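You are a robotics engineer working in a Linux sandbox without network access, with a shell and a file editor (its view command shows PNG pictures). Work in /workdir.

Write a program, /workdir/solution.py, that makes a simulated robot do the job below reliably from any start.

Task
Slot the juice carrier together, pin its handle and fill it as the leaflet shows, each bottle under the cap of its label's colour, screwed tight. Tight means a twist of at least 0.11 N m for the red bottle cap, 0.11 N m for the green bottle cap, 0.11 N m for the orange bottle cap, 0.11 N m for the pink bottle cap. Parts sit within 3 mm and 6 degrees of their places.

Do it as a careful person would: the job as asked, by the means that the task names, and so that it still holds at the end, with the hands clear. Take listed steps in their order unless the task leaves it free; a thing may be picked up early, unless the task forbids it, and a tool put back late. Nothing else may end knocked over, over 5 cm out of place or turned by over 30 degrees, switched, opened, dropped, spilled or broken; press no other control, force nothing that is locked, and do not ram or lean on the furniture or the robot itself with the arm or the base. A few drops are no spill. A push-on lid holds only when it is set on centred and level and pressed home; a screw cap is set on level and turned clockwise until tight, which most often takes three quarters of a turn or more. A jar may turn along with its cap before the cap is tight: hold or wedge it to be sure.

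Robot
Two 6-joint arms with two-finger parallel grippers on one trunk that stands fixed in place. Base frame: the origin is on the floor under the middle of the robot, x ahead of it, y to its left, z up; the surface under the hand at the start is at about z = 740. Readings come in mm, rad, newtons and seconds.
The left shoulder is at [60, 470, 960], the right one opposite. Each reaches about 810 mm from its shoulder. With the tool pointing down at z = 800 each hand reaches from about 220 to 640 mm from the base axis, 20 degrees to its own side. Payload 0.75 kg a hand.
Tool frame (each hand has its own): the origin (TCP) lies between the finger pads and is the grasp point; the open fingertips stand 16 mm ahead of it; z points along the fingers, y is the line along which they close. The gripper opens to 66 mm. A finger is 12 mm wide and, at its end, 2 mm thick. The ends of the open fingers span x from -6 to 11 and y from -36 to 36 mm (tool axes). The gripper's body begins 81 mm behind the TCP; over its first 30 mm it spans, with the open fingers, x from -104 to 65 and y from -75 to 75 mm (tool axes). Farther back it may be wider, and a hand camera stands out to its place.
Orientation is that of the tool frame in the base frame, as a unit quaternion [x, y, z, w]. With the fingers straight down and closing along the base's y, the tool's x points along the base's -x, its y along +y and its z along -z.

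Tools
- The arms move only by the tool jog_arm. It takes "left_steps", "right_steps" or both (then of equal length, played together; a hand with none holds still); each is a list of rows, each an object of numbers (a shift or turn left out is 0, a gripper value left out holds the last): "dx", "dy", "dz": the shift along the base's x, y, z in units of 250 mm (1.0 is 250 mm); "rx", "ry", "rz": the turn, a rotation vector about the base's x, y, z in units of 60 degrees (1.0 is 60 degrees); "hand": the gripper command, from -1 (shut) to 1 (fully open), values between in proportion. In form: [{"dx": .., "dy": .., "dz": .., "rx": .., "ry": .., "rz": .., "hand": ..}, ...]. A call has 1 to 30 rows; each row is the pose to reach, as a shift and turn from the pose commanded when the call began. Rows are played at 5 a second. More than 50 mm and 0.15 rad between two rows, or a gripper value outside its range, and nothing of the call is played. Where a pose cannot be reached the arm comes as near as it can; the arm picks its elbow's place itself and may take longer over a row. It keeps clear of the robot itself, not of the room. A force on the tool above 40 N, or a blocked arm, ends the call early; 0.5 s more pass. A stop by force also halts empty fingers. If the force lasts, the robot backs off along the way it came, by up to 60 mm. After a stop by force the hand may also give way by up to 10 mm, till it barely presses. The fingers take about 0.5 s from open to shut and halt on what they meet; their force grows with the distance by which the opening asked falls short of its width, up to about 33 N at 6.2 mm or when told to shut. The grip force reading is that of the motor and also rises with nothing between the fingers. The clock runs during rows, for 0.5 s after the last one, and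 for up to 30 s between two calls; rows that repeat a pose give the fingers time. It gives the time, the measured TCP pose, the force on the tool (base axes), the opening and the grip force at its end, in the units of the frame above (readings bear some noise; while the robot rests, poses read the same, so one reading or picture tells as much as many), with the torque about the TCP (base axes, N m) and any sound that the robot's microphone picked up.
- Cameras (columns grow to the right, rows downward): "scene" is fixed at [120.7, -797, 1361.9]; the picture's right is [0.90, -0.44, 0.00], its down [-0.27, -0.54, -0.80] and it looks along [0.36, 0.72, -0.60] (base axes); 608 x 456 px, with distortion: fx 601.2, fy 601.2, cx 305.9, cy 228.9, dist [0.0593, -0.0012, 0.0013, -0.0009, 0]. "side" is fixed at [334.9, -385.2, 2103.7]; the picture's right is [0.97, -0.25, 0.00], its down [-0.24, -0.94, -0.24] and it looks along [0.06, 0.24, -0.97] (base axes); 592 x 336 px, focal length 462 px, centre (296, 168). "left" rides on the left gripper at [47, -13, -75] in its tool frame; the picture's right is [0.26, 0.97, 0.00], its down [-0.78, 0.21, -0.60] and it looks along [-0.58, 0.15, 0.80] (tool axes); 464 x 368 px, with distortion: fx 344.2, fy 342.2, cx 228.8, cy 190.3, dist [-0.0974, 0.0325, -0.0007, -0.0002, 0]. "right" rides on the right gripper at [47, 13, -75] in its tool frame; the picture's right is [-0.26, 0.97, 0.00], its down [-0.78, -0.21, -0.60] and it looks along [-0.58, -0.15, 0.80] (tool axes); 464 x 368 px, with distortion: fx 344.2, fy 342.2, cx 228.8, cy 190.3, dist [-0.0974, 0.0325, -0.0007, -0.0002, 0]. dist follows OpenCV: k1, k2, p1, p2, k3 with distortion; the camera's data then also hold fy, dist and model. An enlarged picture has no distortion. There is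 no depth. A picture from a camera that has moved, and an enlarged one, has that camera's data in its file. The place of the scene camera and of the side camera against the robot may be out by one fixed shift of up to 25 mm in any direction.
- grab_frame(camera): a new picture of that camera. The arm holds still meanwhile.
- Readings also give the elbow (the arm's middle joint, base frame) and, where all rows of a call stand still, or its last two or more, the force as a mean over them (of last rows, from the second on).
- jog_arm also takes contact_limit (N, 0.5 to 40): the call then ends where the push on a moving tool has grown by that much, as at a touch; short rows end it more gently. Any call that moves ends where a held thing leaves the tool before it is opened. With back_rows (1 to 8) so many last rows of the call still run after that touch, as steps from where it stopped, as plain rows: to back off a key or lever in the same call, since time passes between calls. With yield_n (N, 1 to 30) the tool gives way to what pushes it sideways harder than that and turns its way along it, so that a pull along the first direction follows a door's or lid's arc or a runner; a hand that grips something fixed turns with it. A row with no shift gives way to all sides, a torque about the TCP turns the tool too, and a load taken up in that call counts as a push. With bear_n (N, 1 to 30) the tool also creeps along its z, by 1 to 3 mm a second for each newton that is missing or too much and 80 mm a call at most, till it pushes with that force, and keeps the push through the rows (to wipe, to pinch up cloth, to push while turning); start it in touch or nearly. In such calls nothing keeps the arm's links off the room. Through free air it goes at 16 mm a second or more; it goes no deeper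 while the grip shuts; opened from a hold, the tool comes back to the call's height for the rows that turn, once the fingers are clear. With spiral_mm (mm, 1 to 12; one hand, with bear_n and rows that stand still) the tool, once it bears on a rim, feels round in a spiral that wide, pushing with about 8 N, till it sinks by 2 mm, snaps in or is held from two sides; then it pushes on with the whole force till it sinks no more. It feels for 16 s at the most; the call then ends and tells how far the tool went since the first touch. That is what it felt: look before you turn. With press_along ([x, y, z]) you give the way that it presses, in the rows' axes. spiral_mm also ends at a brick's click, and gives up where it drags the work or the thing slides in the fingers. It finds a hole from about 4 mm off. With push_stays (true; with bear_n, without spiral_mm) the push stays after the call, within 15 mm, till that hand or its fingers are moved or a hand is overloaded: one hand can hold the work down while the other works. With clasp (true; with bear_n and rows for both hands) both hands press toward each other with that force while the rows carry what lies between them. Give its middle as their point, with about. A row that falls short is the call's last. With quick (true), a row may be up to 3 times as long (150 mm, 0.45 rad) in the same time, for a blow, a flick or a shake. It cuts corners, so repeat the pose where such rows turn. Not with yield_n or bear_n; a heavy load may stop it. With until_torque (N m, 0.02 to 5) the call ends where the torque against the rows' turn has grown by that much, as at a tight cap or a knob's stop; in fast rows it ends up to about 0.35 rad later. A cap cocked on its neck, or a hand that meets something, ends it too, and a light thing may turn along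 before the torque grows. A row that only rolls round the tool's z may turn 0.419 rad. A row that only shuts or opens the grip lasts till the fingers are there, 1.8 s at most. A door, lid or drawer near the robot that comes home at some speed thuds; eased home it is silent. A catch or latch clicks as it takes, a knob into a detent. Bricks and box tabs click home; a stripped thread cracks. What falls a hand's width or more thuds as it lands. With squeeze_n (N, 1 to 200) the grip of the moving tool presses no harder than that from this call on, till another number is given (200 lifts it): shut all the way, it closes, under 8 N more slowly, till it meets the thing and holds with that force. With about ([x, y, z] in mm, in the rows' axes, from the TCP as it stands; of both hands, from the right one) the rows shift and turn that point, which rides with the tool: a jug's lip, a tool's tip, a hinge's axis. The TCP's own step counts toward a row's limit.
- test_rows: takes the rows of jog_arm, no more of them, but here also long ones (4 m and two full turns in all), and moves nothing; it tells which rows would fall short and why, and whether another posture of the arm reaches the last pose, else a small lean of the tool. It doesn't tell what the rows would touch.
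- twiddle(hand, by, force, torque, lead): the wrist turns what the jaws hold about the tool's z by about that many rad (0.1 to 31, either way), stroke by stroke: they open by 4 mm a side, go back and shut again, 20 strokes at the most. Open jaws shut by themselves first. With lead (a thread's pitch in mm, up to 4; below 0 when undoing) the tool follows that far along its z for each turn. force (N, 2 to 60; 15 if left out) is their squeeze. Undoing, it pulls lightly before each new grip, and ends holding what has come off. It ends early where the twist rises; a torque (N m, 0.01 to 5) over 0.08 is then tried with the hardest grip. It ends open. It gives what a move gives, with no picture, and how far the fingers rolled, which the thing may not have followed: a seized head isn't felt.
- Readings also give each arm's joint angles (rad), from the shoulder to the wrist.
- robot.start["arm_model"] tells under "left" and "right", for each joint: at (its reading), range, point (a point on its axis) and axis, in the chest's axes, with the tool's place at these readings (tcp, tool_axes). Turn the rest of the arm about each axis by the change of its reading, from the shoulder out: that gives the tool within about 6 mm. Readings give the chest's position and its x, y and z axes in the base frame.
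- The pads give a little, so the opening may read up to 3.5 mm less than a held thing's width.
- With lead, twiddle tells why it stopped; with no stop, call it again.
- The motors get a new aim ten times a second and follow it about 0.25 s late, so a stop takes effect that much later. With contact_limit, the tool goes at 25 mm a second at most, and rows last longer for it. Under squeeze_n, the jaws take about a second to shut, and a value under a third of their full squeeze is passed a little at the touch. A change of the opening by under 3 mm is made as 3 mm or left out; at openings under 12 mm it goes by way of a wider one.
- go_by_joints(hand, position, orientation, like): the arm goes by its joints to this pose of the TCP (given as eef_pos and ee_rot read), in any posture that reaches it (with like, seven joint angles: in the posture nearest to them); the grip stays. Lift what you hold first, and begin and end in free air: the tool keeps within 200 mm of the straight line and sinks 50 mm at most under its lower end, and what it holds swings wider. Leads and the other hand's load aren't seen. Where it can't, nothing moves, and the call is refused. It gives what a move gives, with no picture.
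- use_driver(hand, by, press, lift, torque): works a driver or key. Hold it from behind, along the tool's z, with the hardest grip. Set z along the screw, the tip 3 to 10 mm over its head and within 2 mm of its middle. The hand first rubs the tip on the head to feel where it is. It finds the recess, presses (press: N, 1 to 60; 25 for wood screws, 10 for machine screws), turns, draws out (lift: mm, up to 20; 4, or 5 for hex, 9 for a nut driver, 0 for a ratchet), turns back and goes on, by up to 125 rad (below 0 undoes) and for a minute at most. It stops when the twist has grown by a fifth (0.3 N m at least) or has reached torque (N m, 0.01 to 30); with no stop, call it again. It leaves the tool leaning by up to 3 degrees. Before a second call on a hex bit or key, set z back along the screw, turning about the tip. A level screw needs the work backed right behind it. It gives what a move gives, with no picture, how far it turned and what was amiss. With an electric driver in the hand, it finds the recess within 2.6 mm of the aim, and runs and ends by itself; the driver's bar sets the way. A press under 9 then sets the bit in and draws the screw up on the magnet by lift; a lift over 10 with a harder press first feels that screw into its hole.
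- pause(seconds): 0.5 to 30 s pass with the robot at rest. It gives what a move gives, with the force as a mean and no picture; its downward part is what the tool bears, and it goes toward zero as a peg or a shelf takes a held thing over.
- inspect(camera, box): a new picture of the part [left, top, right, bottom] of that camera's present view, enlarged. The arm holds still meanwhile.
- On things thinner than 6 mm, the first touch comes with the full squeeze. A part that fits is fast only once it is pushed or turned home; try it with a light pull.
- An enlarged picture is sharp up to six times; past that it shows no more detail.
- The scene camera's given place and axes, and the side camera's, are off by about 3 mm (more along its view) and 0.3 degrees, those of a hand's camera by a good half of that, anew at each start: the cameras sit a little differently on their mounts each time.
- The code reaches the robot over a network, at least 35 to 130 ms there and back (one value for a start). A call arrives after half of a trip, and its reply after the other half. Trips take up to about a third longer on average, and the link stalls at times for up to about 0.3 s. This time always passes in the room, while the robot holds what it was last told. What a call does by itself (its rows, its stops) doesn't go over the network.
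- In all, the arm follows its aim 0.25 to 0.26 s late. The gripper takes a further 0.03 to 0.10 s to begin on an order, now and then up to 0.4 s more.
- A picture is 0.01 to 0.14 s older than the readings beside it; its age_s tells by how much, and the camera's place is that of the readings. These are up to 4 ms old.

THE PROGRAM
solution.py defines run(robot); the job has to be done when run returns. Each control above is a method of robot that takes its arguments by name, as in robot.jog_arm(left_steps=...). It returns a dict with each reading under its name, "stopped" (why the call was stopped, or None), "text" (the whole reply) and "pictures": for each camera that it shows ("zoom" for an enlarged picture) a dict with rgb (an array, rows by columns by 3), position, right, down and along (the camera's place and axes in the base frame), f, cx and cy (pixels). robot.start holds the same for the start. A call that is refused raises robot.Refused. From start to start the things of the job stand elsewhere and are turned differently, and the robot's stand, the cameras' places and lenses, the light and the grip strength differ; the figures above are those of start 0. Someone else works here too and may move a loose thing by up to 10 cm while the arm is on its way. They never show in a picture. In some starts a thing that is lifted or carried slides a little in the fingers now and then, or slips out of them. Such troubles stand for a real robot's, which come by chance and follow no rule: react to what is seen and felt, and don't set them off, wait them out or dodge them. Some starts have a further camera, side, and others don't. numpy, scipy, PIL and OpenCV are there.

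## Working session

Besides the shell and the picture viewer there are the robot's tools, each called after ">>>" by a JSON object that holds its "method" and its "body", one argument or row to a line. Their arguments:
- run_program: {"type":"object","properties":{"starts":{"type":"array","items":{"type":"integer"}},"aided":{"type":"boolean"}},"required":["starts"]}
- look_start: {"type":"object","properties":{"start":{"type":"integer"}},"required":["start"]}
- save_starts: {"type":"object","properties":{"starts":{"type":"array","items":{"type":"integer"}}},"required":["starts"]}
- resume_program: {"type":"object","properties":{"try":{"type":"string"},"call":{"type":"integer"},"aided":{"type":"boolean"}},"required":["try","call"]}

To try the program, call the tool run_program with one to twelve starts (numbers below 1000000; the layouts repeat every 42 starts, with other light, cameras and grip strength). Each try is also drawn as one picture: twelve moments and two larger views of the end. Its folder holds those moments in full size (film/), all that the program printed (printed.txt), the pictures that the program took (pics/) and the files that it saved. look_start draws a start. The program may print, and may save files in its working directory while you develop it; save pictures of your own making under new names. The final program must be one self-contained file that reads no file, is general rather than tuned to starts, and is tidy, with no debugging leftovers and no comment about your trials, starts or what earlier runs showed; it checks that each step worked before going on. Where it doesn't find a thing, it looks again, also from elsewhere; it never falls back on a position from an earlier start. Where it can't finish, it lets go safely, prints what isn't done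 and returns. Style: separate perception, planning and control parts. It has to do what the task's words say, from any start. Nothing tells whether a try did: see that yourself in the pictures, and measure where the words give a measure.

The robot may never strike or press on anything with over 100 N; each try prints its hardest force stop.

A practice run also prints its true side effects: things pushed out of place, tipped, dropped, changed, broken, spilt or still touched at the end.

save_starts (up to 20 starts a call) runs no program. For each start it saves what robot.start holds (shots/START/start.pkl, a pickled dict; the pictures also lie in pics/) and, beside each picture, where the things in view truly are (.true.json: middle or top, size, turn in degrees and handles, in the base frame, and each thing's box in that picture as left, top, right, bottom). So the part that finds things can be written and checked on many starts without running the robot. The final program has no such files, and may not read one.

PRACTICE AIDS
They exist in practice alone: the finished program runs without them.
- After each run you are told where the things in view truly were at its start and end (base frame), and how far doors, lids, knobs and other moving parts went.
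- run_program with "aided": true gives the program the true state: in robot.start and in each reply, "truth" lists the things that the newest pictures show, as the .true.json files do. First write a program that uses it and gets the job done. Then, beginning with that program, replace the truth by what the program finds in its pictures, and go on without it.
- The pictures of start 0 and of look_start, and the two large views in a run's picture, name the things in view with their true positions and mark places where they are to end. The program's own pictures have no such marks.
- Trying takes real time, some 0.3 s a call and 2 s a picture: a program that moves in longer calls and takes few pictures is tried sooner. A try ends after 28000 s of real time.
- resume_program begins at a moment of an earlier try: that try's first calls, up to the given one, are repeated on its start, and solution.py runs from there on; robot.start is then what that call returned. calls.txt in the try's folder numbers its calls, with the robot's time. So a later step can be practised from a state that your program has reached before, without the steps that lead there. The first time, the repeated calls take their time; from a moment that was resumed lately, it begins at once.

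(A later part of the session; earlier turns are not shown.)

View /workdir/v/a.png

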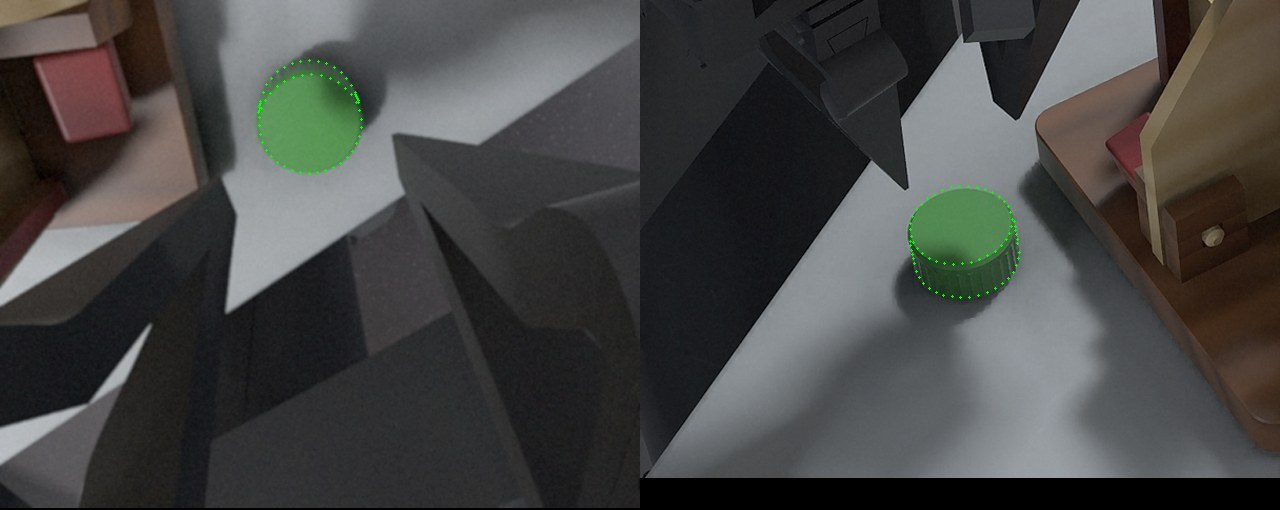

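```bash
cd /workdir && wc -l src/*.py && cat src/a_geometry.py src/b_models.py
```

```text
   191 src/a_geometry.py
   301 src/b_models.py
   318 src/c_vision.py
   238 src/d_find.py
   594 src/e_plan.py
   231 src/f_control.py
   454 src/g_skills.py
   357 src/h_job.py
    74 src/z_dev.py
  2758 total
"""Builds the juice carrier, pins its handle, fills it and screws the caps on.

Parts of this file: geometry, models, perception, planning, control, the job.
Lengths are in mm, angles in rad, forces in N.  A pose is a 4 x 4 matrix.
"""
import collections
import itertools

import cv2
import numpy as np
from scipy.spatial import ConvexHull
from scipy.spatial.transform import Rotation

# ======================================================================== geometry

X, Y, Z = np.eye(3)
DEG = np.pi / 180
TABLE = 740.0
SIDES = {'left': -1, 'right': 1}
OTHER = {'left': 'right', 'right': 'left'}


def unit(v):
    return v / (np.linalg.norm(v, axis=-1, keepdims=True) + 1e-12)


def wrap(angle, period=2 * np.pi):
    return (angle + period / 2) % period - period / 2


def rot(v):
    """Rotation matrix of a rotation vector."""
    return cv2.Rodrigues(np.asarray(v, float))[0]


def rotvec(R):
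    return Rotation.from_matrix(R).as_rotvec()


def pose(R, p):
    T = np.eye(4)
    T[:3, :3], T[:3, 3] = R, p
    return T


def shift(*p):
    return pose(np.eye(3), np.ravel(p))


def spin(v):
    return pose(rot(v), 0)


def flat(x, y, yaw=0.0, z=TABLE):
    return pose(rot(Z * yaw), [x, y, z])


def inv(T):
    return pose(T[:3, :3].T, -T[:3, :3].T @ T[:3, 3])


def apply(T, points):
    return np.asarray(points) @ T[:3, :3].T + T[:3, 3]


def twist(x):
    return pose(rot(x[3:]), x[:3])


def untwist(T):
    return np.r_[T[:3, 3], rotvec(T[:3, :3])]


def yaw_of(T):
    return np.arctan2(T[1, 0], T[0, 0])


def lean_of(T):
    return np.arccos(np.clip(T[2, 2], -1, 1))


def gap(A, B):
    return np.linalg.norm(A[:3, 3] - B[:3, 3])


def between(A, B, t):
    R = rot(t * rotvec(B[:3, :3] @ A[:3, :3].T)) @ A[:3, :3]
    return pose(R, A[:3, 3] + t * (B[:3, 3] - A[:3, 3]))


DOWN = spin(Y * np.pi)


def pointing(azimuth, tilt, roll=0.0):
    """Tool turned from straight down so that it points out towards an azimuth."""
    return spin(Z * azimuth) @ spin(-Y * tilt) @ DOWN @ spin(Z * roll)


class Chain:
    """Kinematics and weight of one arm, from the joint angles as they are read.

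    Its errors are the offsets of the six joints, a twist of its foot and a twist of its camera.
    """

    UPPER = np.array([59.55, 0, 300])
    FORE = 300.0
    HAND = 199.8
    LOW = np.array([-1.9, -1.5, 0.5, -2.4, 0.28, -2.95])      # the range that plans keep to
    HIGH = np.array([1.9, 1.15, 2.8, 2.4, 2.1, 2.95])

    def __init__(self, side, errors=np.zeros(18)):
        self.sign = s = SIDES[side]
        self.offsets = errors[:6]
        self.foot = shift(60, -470 * s, 960) @ twist(errors[6:12])
        self.shoulder = self.foot[:3, 3]
        along = unit(np.array([-.5762, -.1531 * s, .8028]))
        down = unit(np.cross(along, [-.2564 * s, .9666, 0]))
        self.mount = pose(np.c_[np.cross(down, along), down, along], [47, 12.6 * s, -76.55]) @ twist(errors[12:])

    def links(self, q):
        """Points on the joint axes, the axes, and the tool's pose."""
        s, q = self.sign, q + self.offsets
        waist = self.foot[:3, :3] @ rot(Z * s * q[0])
        elbow = self.shoulder + waist @ rot(Y * q[1]) @ self.UPPER
        fore = waist @ rot(Y * (q[1] + q[2]))
        wrist = elbow + fore[:, 2] * self.FORE
        rolled = fore @ rot(Z * s * q[3])
        R = rolled @ rot(Y * q[4]) @ rot(Z * s * q[5])
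        points = np.array([self.shoulder, self.shoulder, elbow, wrist, wrist, wrist])
        axes = np.array([s * waist[:, 2], waist[:, 1], waist[:, 1], s * fore[:, 2], rolled[:, 1], s * R[:, 2]])
        return points, axes, pose(R, wrist + R[:, 2] * self.HAND)

    def tool(self, q):
        return self.links(q)[2]

    def jacobian(self, q, point=None):
        points, axes, T = self.links(q)
        return np.c_[np.cross(axes, (T[:3, 3] if point is None else point) - points), axes].T

    def weight(self, q):
        """Joint torques (N m) from the arm's own weight."""
        points, axes, T = self.links(q)
        shoulder, elbow, wrist = points[1:4]
        masses = [(1, .79, .3 * shoulder + .7 * elbow), (2, .32, .65 * elbow + .35 * wrist),
                  (3, .41, .15 * elbow + .85 * wrist), (4, .115, wrist + T[:3, 2] * 40),
                  (5, .7, wrist + T[:3, 2] * 110 - T[:3, 0] * 10)]
        levers = np.cross(axes, Z)
        return sum((np.arange(6) <= last) * mass * 9.81e-3 * ((centre - points) * levers).sum(1)
                   for last, mass, centre in masses)

    def solve(self, T):
        """Joint angles for one tool pose or an array of them; NaN beyond the arm's length."""
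        s, a, b = self.sign, np.linalg.norm(self.UPPER), self.FORE
        T = inv(self.foot) @ T
        x, y, z = np.moveaxis(T[..., :3, 3] - T[..., :3, 2] * self.HAND, -1, 0)
        azimuth, slope, d = np.arctan2(y, x), np.arctan2(np.hypot(x, y), z), np.sqrt(x * x + y * y + z * z)
        with np.errstate(invalid='ignore'):
            upper = slope - np.arccos((a * a + d * d - b * b) / (2 * a * d))
            fore = slope + np.arccos((b * b + d * d - a * a) / (2 * b * d))
        upper = upper - np.arctan2(self.UPPER[0], self.UPPER[2])
        ca, sa, cf, sf = (v[..., None] for v in (np.cos(azimuth), np.sin(azimuth), np.cos(fore), np.sin(fore)))
        outward, across = ca * T[..., 0, :3] + sa * T[..., 1, :3], ca * T[..., 1, :3] - sa * T[..., 0, :3]
        under, along = cf * outward - sf * T[..., 2, :3], sf * outward + cf * T[..., 2, :3]
        q = [s * azimuth, upper, fore - upper, s * np.arctan2(across[..., 2], under[..., 2]),
             np.arccos(along[..., 2].clip(-1, 1)), s * np.arctan2(along[..., 1], -along[..., 0])]
        return np.stack(q, -1) - self.offsets

    def strain(self, T):
        """Nought for a tool pose that is reached with ease, one at the end of the range, infinite beyond."""
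        q = self.solve(T)
        room = np.nan_to_num(np.minimum(q - self.LOW, self.HIGH - q), nan=-1)
        return np.where(room.min(-1) > 0, np.exp(-room / .2).sum(-1), np.inf)

    def joints_read(self, reply, side):
        """Joint angles from a reply, sharpened by its finer reading of the tool's pose."""
        q = np.array(reply[side + '_joint angles'])[[0, 1, 3, 4, 5, 6]]
        T = self.tool(q)
        R = Rotation.from_quat(reply[side + '_ee_rot']).as_matrix()
        miss = np.r_[reply[side + '_eef_pos'] - T[:3, 3], rotvec(R @ T[:3, :3].T)]
        trust = 1 / np.repeat([.12, .0015], 3)
        J = self.jacobian(q) * trust[:, None]
        return q + np.linalg.solve(J.T @ J + np.eye(6) / .00065 ** 2, J.T @ (miss * trust))

    def looking_at(self, target, azimuth, tilt, distance, roll=0.0):
        """Tool pose that brings a point into the part of the picture above the fingers."""
        T = pointing(azimuth, tilt, roll)
        sight = self.mount[:3, :3] @ unit(np.array([0, -.26, 1]))
        return shift(target - T[:3, :3] @ (self.mount[:3, 3] + distance * sight)) @ T


NOMINAL = {side: Chain(side) for side in SIDES}
from a_geometry import *
# ======================================================================== models


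class Hull:
    """A convex solid: its corners, its planes and points along its edges."""

    def __init__(self, corners, planes, points, growth=0.0):
        self.corners, self.planes, self.points, self.growth = corners, planes, points, growth
        self.centre = (corners.min(0) + corners.max(0)) / 2
        self.radius = np.linalg.norm(corners - self.centre, axis=1).max() + 2 * growth

    @staticmethod
    def round(corners, step=3.5):
        corners = np.array(corners, float)
        hull = ConvexHull(corners)
        planes = np.unique(hull.equations.round(5), axis=0)
        points = [corners[hull.vertices]]
        for i, (face, beside) in enumerate(zip(hull.simplices, hull.neighbors)):
            for k, j in enumerate(beside):
                if j > i and hull.equations[i, :3] @ hull.equations[j, :3] < .99:
                    a, b = corners[np.delete(face, k)]
                    points.append(np.linspace(a, b, int(np.linalg.norm(b - a) / step) + 2)[1:-1])
        return Hull(corners[hull.vertices], planes, np.vstack(points))

    def moved(self, T):
        normals = self.planes[:, :3] @ T[:3, :3].T
        planes = np.c_[normals, self.planes[:, 3] - normals @ T[:3, 3]]
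        return Hull(apply(T, self.corners), planes, apply(T, self.points), self.growth)

    def grown(self, by):
        return Hull(self.corners, self.planes - [0, 0, 0, by], self.points, self.growth + by)

    def distance(self, points):
        """Lower bound of the distance of points from the solid, negative inside."""
        return (points @ self.planes[:, :3].T + self.planes[:, 3]).max(-1)


def block(xs, ys, zs, step=3.5):
    return Hull.round(list(itertools.product(xs, ys, zs)), step)


def ring(radius, z, count=12):
    angle = np.arange(count) * 2 * np.pi / count
    return np.c_[radius * np.cos(angle), radius * np.sin(angle), np.full(count, z)]


def turned(profile, step=3.5):
    return Hull.round(np.vstack([ring(r, z) for r, z in profile]), step)


def rod(a, b, radius):
    along = unit(b - a)
    side = unit(np.cross(along, X if abs(along[0]) < .9 else Y))
    T = pose(np.c_[side, np.cross(along, side), along], a)
    ends = np.vstack([ring(radius, z, 6) for z in (0, np.linalg.norm(b - a))])
    return Hull.round(apply(T, ends), 20)


def edge(a, b, face, other=None, weight=1.0, step=3.0):
    """Marks along an edge: point, direction, normals of the two faces, weight."""
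    a, b = np.array(a, float), np.array(b, float)
    length = np.linalg.norm(b - a)
    margin = min(1.0, length / 3)
    count = max(1, round((length - 2 * margin) / step))
    along = (np.arange(count) + .5) / count * (length - 2 * margin) + margin
    rest = np.r_[unit(b - a), face, face if other is None else other, weight]
    return np.c_[a + along[:, None] * unit(b - a), np.tile(rest, (count, 1))]


def box_edges(xs, ys, zs, step=3.0, weight=1.0):
    spans, marks = (xs, ys, zs), []
    for axis, i, j in itertools.product(range(3), (0, 1), (0, 1)):
        u, v = (axis + 1) % 3, (axis + 2) % 3
        ends = np.zeros((2, 3))
        ends[:, axis], ends[:, u], ends[:, v] = spans[axis], spans[u][i], spans[v][j]
        marks.append(edge(*ends, np.eye(3)[u] * (2 * i - 1), np.eye(3)[v] * (2 * j - 1), weight, step))
    return marks


def moved_marks(marks, T):
    turned_vectors = (marks[:, 3:12].reshape(-1, 3) @ T[:3, :3].T).reshape(-1, 9)
    return np.c_[apply(T, marks[:, :3]), turned_vectors, marks[:, 12]]


class Shape:
    """What a thing looks like (marks on its edges) and what room it takes (hulls).

    The outline of a round part depends on where it is seen from, so such parts
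    are kept as lathes: a pose and a profile of (radius, height) about its z.
    """

    def __init__(self, marks, hulls, lathes=()):
        self.fixed = np.vstack([np.zeros((0, 13))] + list(marks))
        self.hulls, self.lathes = list(hulls), list(lathes)
        self.corners = np.vstack([h.corners for h in self.hulls])

    def plus(self, other, T):
        return Shape([self.fixed, moved_marks(other.fixed, T)],
                     self.hulls + [h.moved(T) for h in other.hulls],
                     self.lathes + [(T @ L, profile) for L, profile in other.lathes])

    def marks(self, eye):
        marks = [self.fixed]
        for T, profile in self.lathes:
            e = apply(inv(T), eye)
            for (r0, z0), (r1, z1) in zip(profile, profile[1:]):
                out, up = unit(np.array([z1 - z0, r0 - r1], float))
                cosine = (out * r0 - up * (e[2] - z0)) / (out * np.hypot(e[0], e[1]) + 1e-9)
                if abs(cosine) < 1 and z1 - z0 > 3:
                    for angle in np.arctan2(e[1], e[0]) + np.array([-1, 1]) * np.arccos(cosine):
                        radial = np.array([np.cos(angle), np.sin(angle), 0])
                        a, b = radial * r0 + Z * z0, radial * r1 + Z * z1
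                        marks.append(moved_marks(edge(a, b, unit(e - a), step=2), T))
        return np.vstack(marks)


def rim(radius, z, below, above, weight=1.0):
    """Marks round a circle; its two faces are given as (outward, upward) normals."""
    radial = ring(1, 0, int(radius * 2.5))
    return np.c_[radial * radius + Z * z, np.cross(Z, radial), radial * below[0] + Z * below[1],
                 radial * above[0] + Z * above[1], np.full(len(radial), weight)]


DECK = 16.0             # top of the carrier's floor
PITCH = 52.0            # between slots, and between notches
WALL = 50.0             # height of the cross and side boards
HANDLE_TOP = 138.0
FORK_X, FORK_Y, FORK_TOP = 84.0, 11.4, 44.0
PIN_Z, PIN_HEAD, PIN_SHAFT = 30.2, 20.0, 27.0
BOTTLE_TOP = 95.5
CAP_TOP = 15.0
RACK_TOP = 13.5
BOARDS, ROUND = ('cross', 'side', 'handle'), ('bottle', 'cap')


def floor_shape():
    marks, hulls = [], [block((-102, 102), (-68, 68), (0, DECK))]
    for s in (-1, 1):
        marks += [edge([-94, s * 68, DECK], [94, s * 68, DECK], Z, s * Y),
                  edge([s * 102, -60, DECK], [s * 102, 60, DECK], Z, s * X)]
        for x in (-PITCH, 0, PITCH):
            marks += [edge([x + s * 3.2, -33, DECK - 1], [x + s * 3.2, 33, DECK - 1], unit(Z - s * X)),
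                      edge([x - 2.5, s * 35.25, DECK - 1], [x + 2.5, s * 35.25, DECK - 1], unit(Z - s * Y),
                           step=1.5)]
        for t in (-1, 1):
            xs, ys = sorted([s * 73, s * 95]), sorted([t * 3.35, t * FORK_Y])
            hulls.append(block(xs, ys, (DECK, FORK_TOP)))
            for (x, i), (y, j) in itertools.product(zip(xs, (-1, 1)), zip(ys, (-1, 1))):
                marks.append(edge([x, y, DECK], [x, y, FORK_TOP - 2], i * X, j * Y))
            x, y = s * FORK_X, t * FORK_Y
            marks += [edge([x - 9, y, FORK_TOP], [x + 9, y, FORK_TOP], Z, t * Y),
                      edge([x - 9, y, DECK], [x + 9, y, DECK], t * Y)]
            for k in (-3.25, 3.25):
                marks += [edge([x - 3, y, PIN_Z + k], [x + 3, y, PIN_Z + k], t * Y, step=1),
                          edge([x + k, y, PIN_Z - 3], [x + k, y, PIN_Z + 3], t * Y, step=1)]
    hulls[0] = block((-102, 102), (-68, 68), (0, DECK - 1))
    return Shape(marks, hulls)


def board_shape(outlines, solids):
    """A 6 mm board in its x-z plane; outlines run with the wood on their left."""
    marks = []
    for outline in outlines:
        corners = [np.array([x, 0.0, z]) for x, z in outline]
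        normals = [np.cross(Y, unit(b - a)) for a, b in zip(corners, corners[1:] + corners[:1])]
        for k, (a, b) in enumerate(zip(corners, corners[1:] + corners[:1])):
            marks += [edge(a + 3 * s * Y, b + 3 * s * Y, s * Y, normals[k]) for s in (-1, 1)]
            if normals[k] @ normals[k - 1] < .7:
                marks.append(edge(a - 3 * Y, a + 3 * Y, normals[k - 1], normals[k], step=1.5))
    return Shape(marks, [Hull.round([(x, y, z) for x, z in solid for y in (-3, 3)]) for solid in solids])


def notches(z, way):
    """Outline of the three notches in the edge at height z, cut upward (1) or downward (-1)."""
    cut = [(-5.25, 0), (-3.25, 4), (-3.25, 25), (3.25, 25), (3.25, 4), (5.25, 0)]
    return [(way * (centre + x), z + way * depth) for centre in (-PITCH, 0, PITCH) for x, depth in cut]


def rectangle(half, low, high):
    return [(-half, low), (half, low), (half, high), (-half, high)]


def cross_shape():
    outline = [(-63, 0), (-35, 0), (-35, -8), (35, -8), (35, 0), (63, 0), (63, WALL - 4), (61, WALL)]
    outline += notches(WALL, -1) + [(-61, WALL), (-63, WALL - 4)]
    return board_shape([outline], [rectangle(63, 0, WALL), rectangle(35, -8, 0)])


def side_shape():
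    return board_shape([[(-63, 0)] + notches(0, 1) + [(63, 0), (63, WALL), (-63, WALL)]],
                       [rectangle(63, 0, WALL)])


def handle_shape():
    top = [(96, 0), (96, WALL), (38, HANDLE_TOP), (-38, HANDLE_TOP), (-96, WALL), (-96, 0)]
    window = rectangle(40, HANDLE_TOP - 38, HANDLE_TOP - 16)[::-1]
    return board_shape([notches(0, 1) + top, window], [top])


def pin_shape():
    """Origin in the middle of the head, shaft along x."""
    T = spin(Y * np.pi / 2)
    half, tip = np.array([PIN_HEAD / 2, 8, 8]), PIN_HEAD / 2 + PIN_SHAFT
    profile = [(3, PIN_HEAD / 2), (3, tip - 1.5)]
    marks = box_edges(*[(-h, h) for h in half - .4], 2) + [moved_marks(rim(2.6, tip - .5, (1, 0), (0, 1)), T)]
    return Shape(marks, [block(*[(-h, h) for h in half - .4]), turned(profile + [(2, tip)]).moved(T)], [(T, profile)])


def bottle_shape():
    body, neck = [(19, 0), (19, 66), (13, 80)], [(13, 80), (13, BOTTLE_TOP - 2)]
    marks = [rim(19, 1, (1, 0), (1, 0), .5), rim(13, 80, (1, 0), (1, 0)),
             rim(11.5, BOTTLE_TOP, (.7, .7), (0, 1), .5)]
    return Shape(marks, [turned(body), turned(neck + [(11.5, BOTTLE_TOP)])],
                 [(np.eye(4), body), (np.eye(4), neck)])


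def cap_shape():
    profile = [(15, 0), (15, CAP_TOP - 1)]
    return Shape([rim(15, 0, (1, 0), (1, 0)), rim(14.5, CAP_TOP - .5, (1, 0), (0, 1))],
                 [turned(profile + [(14, CAP_TOP)])], [(np.eye(4), profile)])


def rack_shape():
    return Shape(box_edges((-102.5, 102.5), (-101.5, 101.5), (0, RACK_TOP), 6, .3),
                 [block((-103, 103), (-102, 102), (0, RACK_TOP), 8)])


def leaflet_shape():
    """A sheet that leans back on its stand; origin under the middle of its lower edge."""
    corners = apply(spin(Y * 30 * DEG), [[0, -210, 0], [0, 210, 0], [0, 210, 297], [0, -210, 297]]) + 2 * Z
    face = rot(Y * 30 * DEG) @ -X
    marks = [edge(a, b, face, -face, step=8) for a, b in zip(corners, np.roll(corners, 1, 0))]
    return Shape(marks, [Hull.round(np.vstack([corners, corners[2:] * [1, 1, 0]]), 20)])


def stand_shape():
    """The room round its own plate and the feet of its arms that the robot keeps its hands out of."""
    feet = [turned([(110, 0), (110, 200)], 25).moved(shift(60, y, 0)) for y in (-470, 470)]
    return Shape([], [block((-100, 184), (-600, 600), (-50, 102), 25)] + feet)


SHAPES = {'floor': floor_shape(), 'cross': cross_shape(), 'side': side_shape(), 'handle': handle_shape(),
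          'pin': pin_shape(), 'bottle': bottle_shape(), 'cap': cap_shape(), 'rack': rack_shape(),
          'leaflet': leaflet_shape(), 'stranger': Shape([], [turned([(25, 0), (25, 90)], 8)]),
          'stand': stand_shape()}

# Where the boards stand in the rack.
RACK_PLACES = [(kind, shift(0, 34 * k - 85, RACK_TOP if kind == 'cross' else 4.7))
               for k, kind in enumerate(['cross'] * 3 + ['side'] * 2 + ['handle'])]

# Where the parts belong, in the frame of the floor, whose label is on its -y face.
CROSS_PLACES = [flat(x, 0, np.pi / 2, DECK) for x in (-PITCH, 0, PITCH)]
SIDE_PLACES = [flat(0, y, 0, DECK) for y in (-PITCH, PITCH)]
HANDLE_PLACE = flat(0, 0, 0, DECK)
BOARD_PLACES = list(zip((kind for kind, _ in RACK_PLACES), CROSS_PLACES + SIDE_PLACES + [HANDLE_PLACE]))
PIN_PLACES = [flat(x, -FORK_Y - PIN_HEAD / 2, np.pi / 2, PIN_Z) for x in (-FORK_X, FORK_X)]
CELLS = {colour: flat(x * PITCH / 2, y * PITCH / 2, -y * np.pi / 2, DECK)
         for colour, x, y in (('orange', -1, 1), ('pink', 1, 1), ('red', -1, -1), ('green', 1, -1))}

# Sections of a finger in the tool's frame: z, least and greatest x, inner and outer face.
FINGER_SECTIONS = [(16, -4, 8, 0, 2), (0, -9, 13, 0, 9.5), (-30, -19.5, 23, 4, 23), (-48, -27, 30, 6.5, 27.5),
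                   (-74, -27, 30, 7.5, 27.5)]
FINGERS = [Hull.round([(x, s * y, z) for z, *rest in FINGER_SECTIONS for x in rest[:2] for y in rest[2:]])
           for s in (-1, 1)]
PALM = [Hull.round([*itertools.product((-17, 23), (-76, 76), (-99, -74)), *itertools.product([-36], (-22, 22), (-99, -86))], 5),
        block((-115, -58), (-26, 26), (-137, -96), 6),
        block((-58, 24), (-28, 28), (-230, -99), 10), block((24, 66), (-36, 36), (-95, -68), 6)]


def fingers(width):
    return [finger.moved(shift(0, s * width / 2, 0)) for s, finger in zip((-1, 1), FINGERS)]


def gripper(width):
    return fingers(width) + [hull.grown(2) for hull in PALM]


def arm_solids(chain, q, width):
    (shoulder, _, elbow, wrist, *_), _, T = chain.links(q)
    links = [rod(shoulder - 130 * Z, shoulder + 30 * Z, 85), rod(shoulder, elbow, 55), rod(elbow, wrist, 42)]
    return links + [hull.moved(T) for hull in fingers(width) + PALM]


class Thing:
    """A thing of the job, or an obstacle, with its pose as last seen."""

    def __init__(self, kind, T, colour=None, shape=None):
        self.kind, self.T, self.colour = kind, T, colour
        self.shape = shape or SHAPES[kind]
        self.loose = kind in ('bottle', 'cap', 'pin')

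    def __repr__(self):
        return f'{self.colour} {self.kind}' if self.colour else self.kind

    def hulls(self):
        return [h.moved(self.T) for h in self.shape.hulls]

    def points(self, T=None):
        """Points along its edges, where it is or at another pose."""
        return apply(self.T if T is None else T, np.vstack([h.points for h in self.shape.hulls])[::5])
```

```bash
cd /workdir && cat src/f_control.py
```

```text
from e_plan import *
# ======================================================================== control


class Trouble(Exception):
    """A step did not work out."""


class OutOfReach(Trouble):
    """A step cannot be done where the carrier stands."""


class Link:
    """The robot and its latest readings."""

    def __init__(self, robot):
        self.robot, self.readings = robot, robot.start

    def call(self, name, **arguments):
        self.readings = getattr(self.robot, name)(**arguments)
        return self.readings

    def picture(self, camera, box=None):
        if box is None:
            return self.robot.grab_frame(camera=camera)['pictures'][camera]
        return self.robot.inspect(camera=camera, box=box)['pictures']['zoom']


class Arm:
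    """Moves one arm.  Each joint's command leads its target by what sag and friction take away."""

    SAG = np.array([0, 2.6, 2.2, 11, 8, 0]) * 1e-3              # rad per N m of weight
    PLAY = np.array([1.5, 0, 0, 2.5, 3, 3]) * 1e-3              # rad lost to friction
    PLAY_GAIN = np.array([0, 1.8, 1.7, 2, 2, 0]) * 1e-3         # and more of it per N m of weight
    SOFTNESS = np.array([4, 5.8, 5.8, 24, 13, 40]) * 1e-3       # rad per N m of load
    FINEST = np.array([.6, .7, .8, 1.5, 1.5, 3]) * 1e-3         # smaller moves are left out
    TRIFLE = np.array([2, 4, 4, 0, 0, 0]) * 1e-3                # smaller moves back are left to other joints

    def __init__(self, link, side, calibration):
        self.link, self.side, self.calibration = link, side, calibration
        self.learnt, self.heading, self.bias = np.zeros((2, 6)), np.zeros(6), np.zeros(6)
        self.target = self.aim = self.rest = self.q
        self.sent = NOMINAL[side].tool(self.aim)
        self.in_step = False                # whether the robot's own aim is known exactly
        self.held, self.in_hand = None, None

    @property
    def chain(self):
        return self.calibration.chains[self.side]

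    @property
    def q(self):
        return NOMINAL[self.side].joints_read(self.link.readings, self.side)

    @property
    def T(self):
        return self.chain.tool(self.q)

    @property
    def width(self):
        return self.link.readings[self.side + '_gripper_width']

    @property
    def twist(self):
        """The moment about the tool's z, friction and all."""
        return self.link.readings[self.side + '_moment'] @ self.T[:3, 2]

    def holds(self, kind):
        """Whether the shut fingers are as far apart as such a thing keeps them."""
        return abs(self.width - THICKNESS[kind] + 1) < 3.5

    def lead(self, q):
        weight = self.chain.weight(q)
        learnt = self.learnt.mean(0) + self.heading * (self.learnt[1] - self.learnt[0]) / 2
        return self.bias - self.SAG * weight + self.heading * (self.PLAY + self.PLAY_GAIN * np.abs(weight)) + learnt

    def jump(self, q):
        """Goes through free air by the robot's own planning, after which its aim is known."""
        self.heading, self.bias = np.zeros(6), np.zeros(6)
        self.target, self.aim = q, q + self.lead(q)
        T = NOMINAL[self.side].tool(self.aim)
        self.link.call('go_by_joints', hand=self.side, position=T[:3, 3].tolist(),
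                       orientation=Rotation.from_matrix(T[:3, :3]).as_quat().tolist(), like=np.insert(q, 2, 0).tolist())
        self.sent, self.in_step = T, True

    def send(self, poses, opening=None, **options):
        """Plays commanded poses; returns why the robot stopped, if it did."""
        path = []
        for A, B in zip([self.sent] + poses, poses):
            count = int(max(gap(A, B) / 48, np.linalg.norm(untwist(inv(A) @ B)[3:]) / .145)) + 1
            path += [between(A, B, (k + 1) / count) for k in range(count)]
        hand = {} if opening is None else {'hand': float(np.clip(opening / 33 - 1, -1, 1))}
        for first in range(0, len(path), 30):
            rows = [np.r_[(T[:3, 3] - self.sent[:3, 3]) / 250, rotvec(T[:3, :3] @ self.sent[:3, :3].T) / (60 * DEG)]
                    for T in path[first:first + 30]]
            rows = [dict(zip(('dx', 'dy', 'dz', 'rx', 'ry', 'rz'), row.tolist()), **hand) for row in rows]
            reply = self.link.call('jog_arm', **{self.side + '_steps': rows}, **options)
            self.sent = path[first + len(rows) - 1]
            if reply['stopped']:
                self.target = self.aim = self.q
                self.sent, self.in_step = NOMINAL[self.side].tool(self.aim), False
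                self.heading, self.bias = np.zeros(6), .85 * self.SAG * self.chain.weight(self.aim)
            if self.held and opening is None and not self.holds(self.held.kind):
                raise Trouble(f'the {self.held} has slipped out of the fingers')
            if reply['stopped']:
                return reply['stopped']
        return None

    @property
    def focus(self):
        """The point that matters most, against the tool: the fingertips, or the leading end of what they hold."""
        if not self.held:
            return shift(PAD, 0, TIP - 6)
        return self.in_hand @ shift((PIN_HEAD / 2 + PIN_SHAFT) * (self.held.kind == 'pin'), 0, 0)

    def miss(self, T):
        """How far the focus is from where a tool pose would have it."""
        return (self.T @ self.focus - T @ self.focus)[:3, 3]

    def sparing(self, at, q):
        """Joint angles that do for q without turning a heavy joint back by a trifle, which it does badly."""
        change, frozen = q - at, np.zeros(6, bool)
        for _ in range(3):
            stuck = (change * self.heading < 0) & (np.abs(change) < self.TRIFLE)
            if not stuck.any():
                break
            frozen |= stuck
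            J = self.chain.jacobian(q, (self.chain.tool(q) @ self.focus)[:3, 3]) * np.repeat([1, 70], 3)[:, None]
            change = np.zeros(6)
            change[~frozen] = np.linalg.lstsq(J[:, ~frozen], J @ (q - at), rcond=None)[0]
        return at + change

    def follow(self, joints, free=True, push=0.0, exact=False, **options):
        """Goes through joint angles.  In free air the arm learns from where it ends; in touch it may push."""
        if not np.isfinite(joints).all():
            raise Trouble('a pose is out of reach')
        start = at = self.q if free else self.target
        poses = []
        for q, force in zip(joints, np.zeros((len(joints), 3)) + push):
            q = q if exact else self.sparing(at, q)
            moves = np.abs(q - at) > self.FINEST
            at, self.heading = np.where(moves, q, at), np.where(moves, np.sign(q - at), self.heading)
            self.aim = np.where(moves, q + self.lead(q), self.aim)
            load = self.chain.jacobian(q)[:3].T @ force / 1000
            poses.append(NOMINAL[self.side].tool(self.aim + self.SOFTNESS * load))
        self.target = at
        stopped = self.send(poses, **options)
        if free and not stopped:
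            q = self.q
            miss = self.aim - q - self.lead(q)
            share = np.where((q - start) * self.heading > .0015, .7, miss * self.heading > 0)
            self.learnt[(self.heading > 0).astype(int), np.arange(6)] += share * miss
            self.learnt = self.learnt.clip(-.02, .02)
        return stopped

    def travel(self, corners, step):
        """Goes along straight lines in joint space and slows down towards the end."""
        line = [self.q]
        for q in corners:
            line += list(joint_line(self.chain, line[-1], q, step))
        ending = [line[-1] + share * (line[-2] - line[-1]) for share in (.45, .15, 0, 0)]
        return self.follow(line[1:-1] + ending)

    def glide(self, T, step=10.0, free=True, **options):
        """Goes along a straight line to a tool pose."""
        start = self.T if free else self.chain.tool(self.target)
        count = int(max(gap(start, T), 200 * np.linalg.norm(untwist(inv(start) @ T)[3:])) / step) + 1
        poses = np.array([between(start, T, min(k / count, 1)) for k in range(1, count + 2)])
        return self.follow(self.chain.solve(poses), free, **options)

    def settle(self, T, tolerance=.7, tries=3, across=None):
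        """Corrects the pose till the focus is within a tolerance, or only across a direction."""
        for _ in range(tries):
            miss = self.miss(T) if across is None else np.cross(self.miss(T), across)
            if np.linalg.norm(miss) < tolerance and np.linalg.norm(untwist(inv(T) @ self.T)[3:]) < .9 * DEG:
                break
            self.glide(T)

    def grip(self, opening, squeeze=200):
        return self.send([self.sent] * 3, opening, squeeze_n=squeeze)


class Eyes:
    """Takes pictures and works out where their cameras were and what of the robot they show."""

    def __init__(self, link, arms, calibration):
        self.link, self.arms, self.calibration = link, arms, calibration
        self.wide = {camera: View(picture, camera) for camera, picture in link.readings['pictures'].items()
                     if camera in ('scene', 'side')}
        self.fixed = list(self.wide)

    def posture(self):
        return {side: (arm.q, arm.width) for side, arm in self.arms.items()}

    def place(self, view):
        view.T = self.calibration.camera_pose(view.camera, view.given, view.joints)
        view.doubt = spread(0, 0) if view.camera in SIDES else spread(1.2, .05)
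        view.blockers = []
        for side, (q, width) in view.posture.items():
            chain = self.calibration.chains[side]
            if side == view.camera:
                view.blockers += [finger.moved(chain.tool(q)).grown(1) for finger in fingers(width)]
            else:
                view.blockers += [hull.grown(1.5) for hull in arm_solids(chain, q, width)]
        return view

    def snap(self, camera, box=None):
        view = View(self.link.picture(camera, box), camera, self.arms[camera].q if camera in SIDES else None)
        view.posture = self.posture()
        if camera in self.fixed:
            if box is None:
                self.wide[camera] = view
            view.white = self.wide[camera].balance()
        return self.place(view)

    def overview(self):
        return [self.snap(camera) for camera in self.fixed]

    def close_ups(self, points, others=(), margin=12.0):
        """Enlarged pictures of points, from each fixed camera that sees a fair part of them."""
        views = []
        for camera, wide in self.wide.items():
            wide.posture = self.posture()
            if self.place(wide).sees(points, others).mean() > .15:
                pixels = wide.pixels(points)
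                low, high = pixels.min(0), pixels.max(0)
                half = (high - low) / 2 + margin * wide.scale(points.mean(0))
                half = wide.size * np.clip((half / wide.size).max(), 1 / 12, .5)
                middle = np.clip((low + high) / 2, half, wide.size - half)
                views.append(self.snap(camera, [int(v) for v in np.r_[middle - half, middle + half]]))
        return views
```

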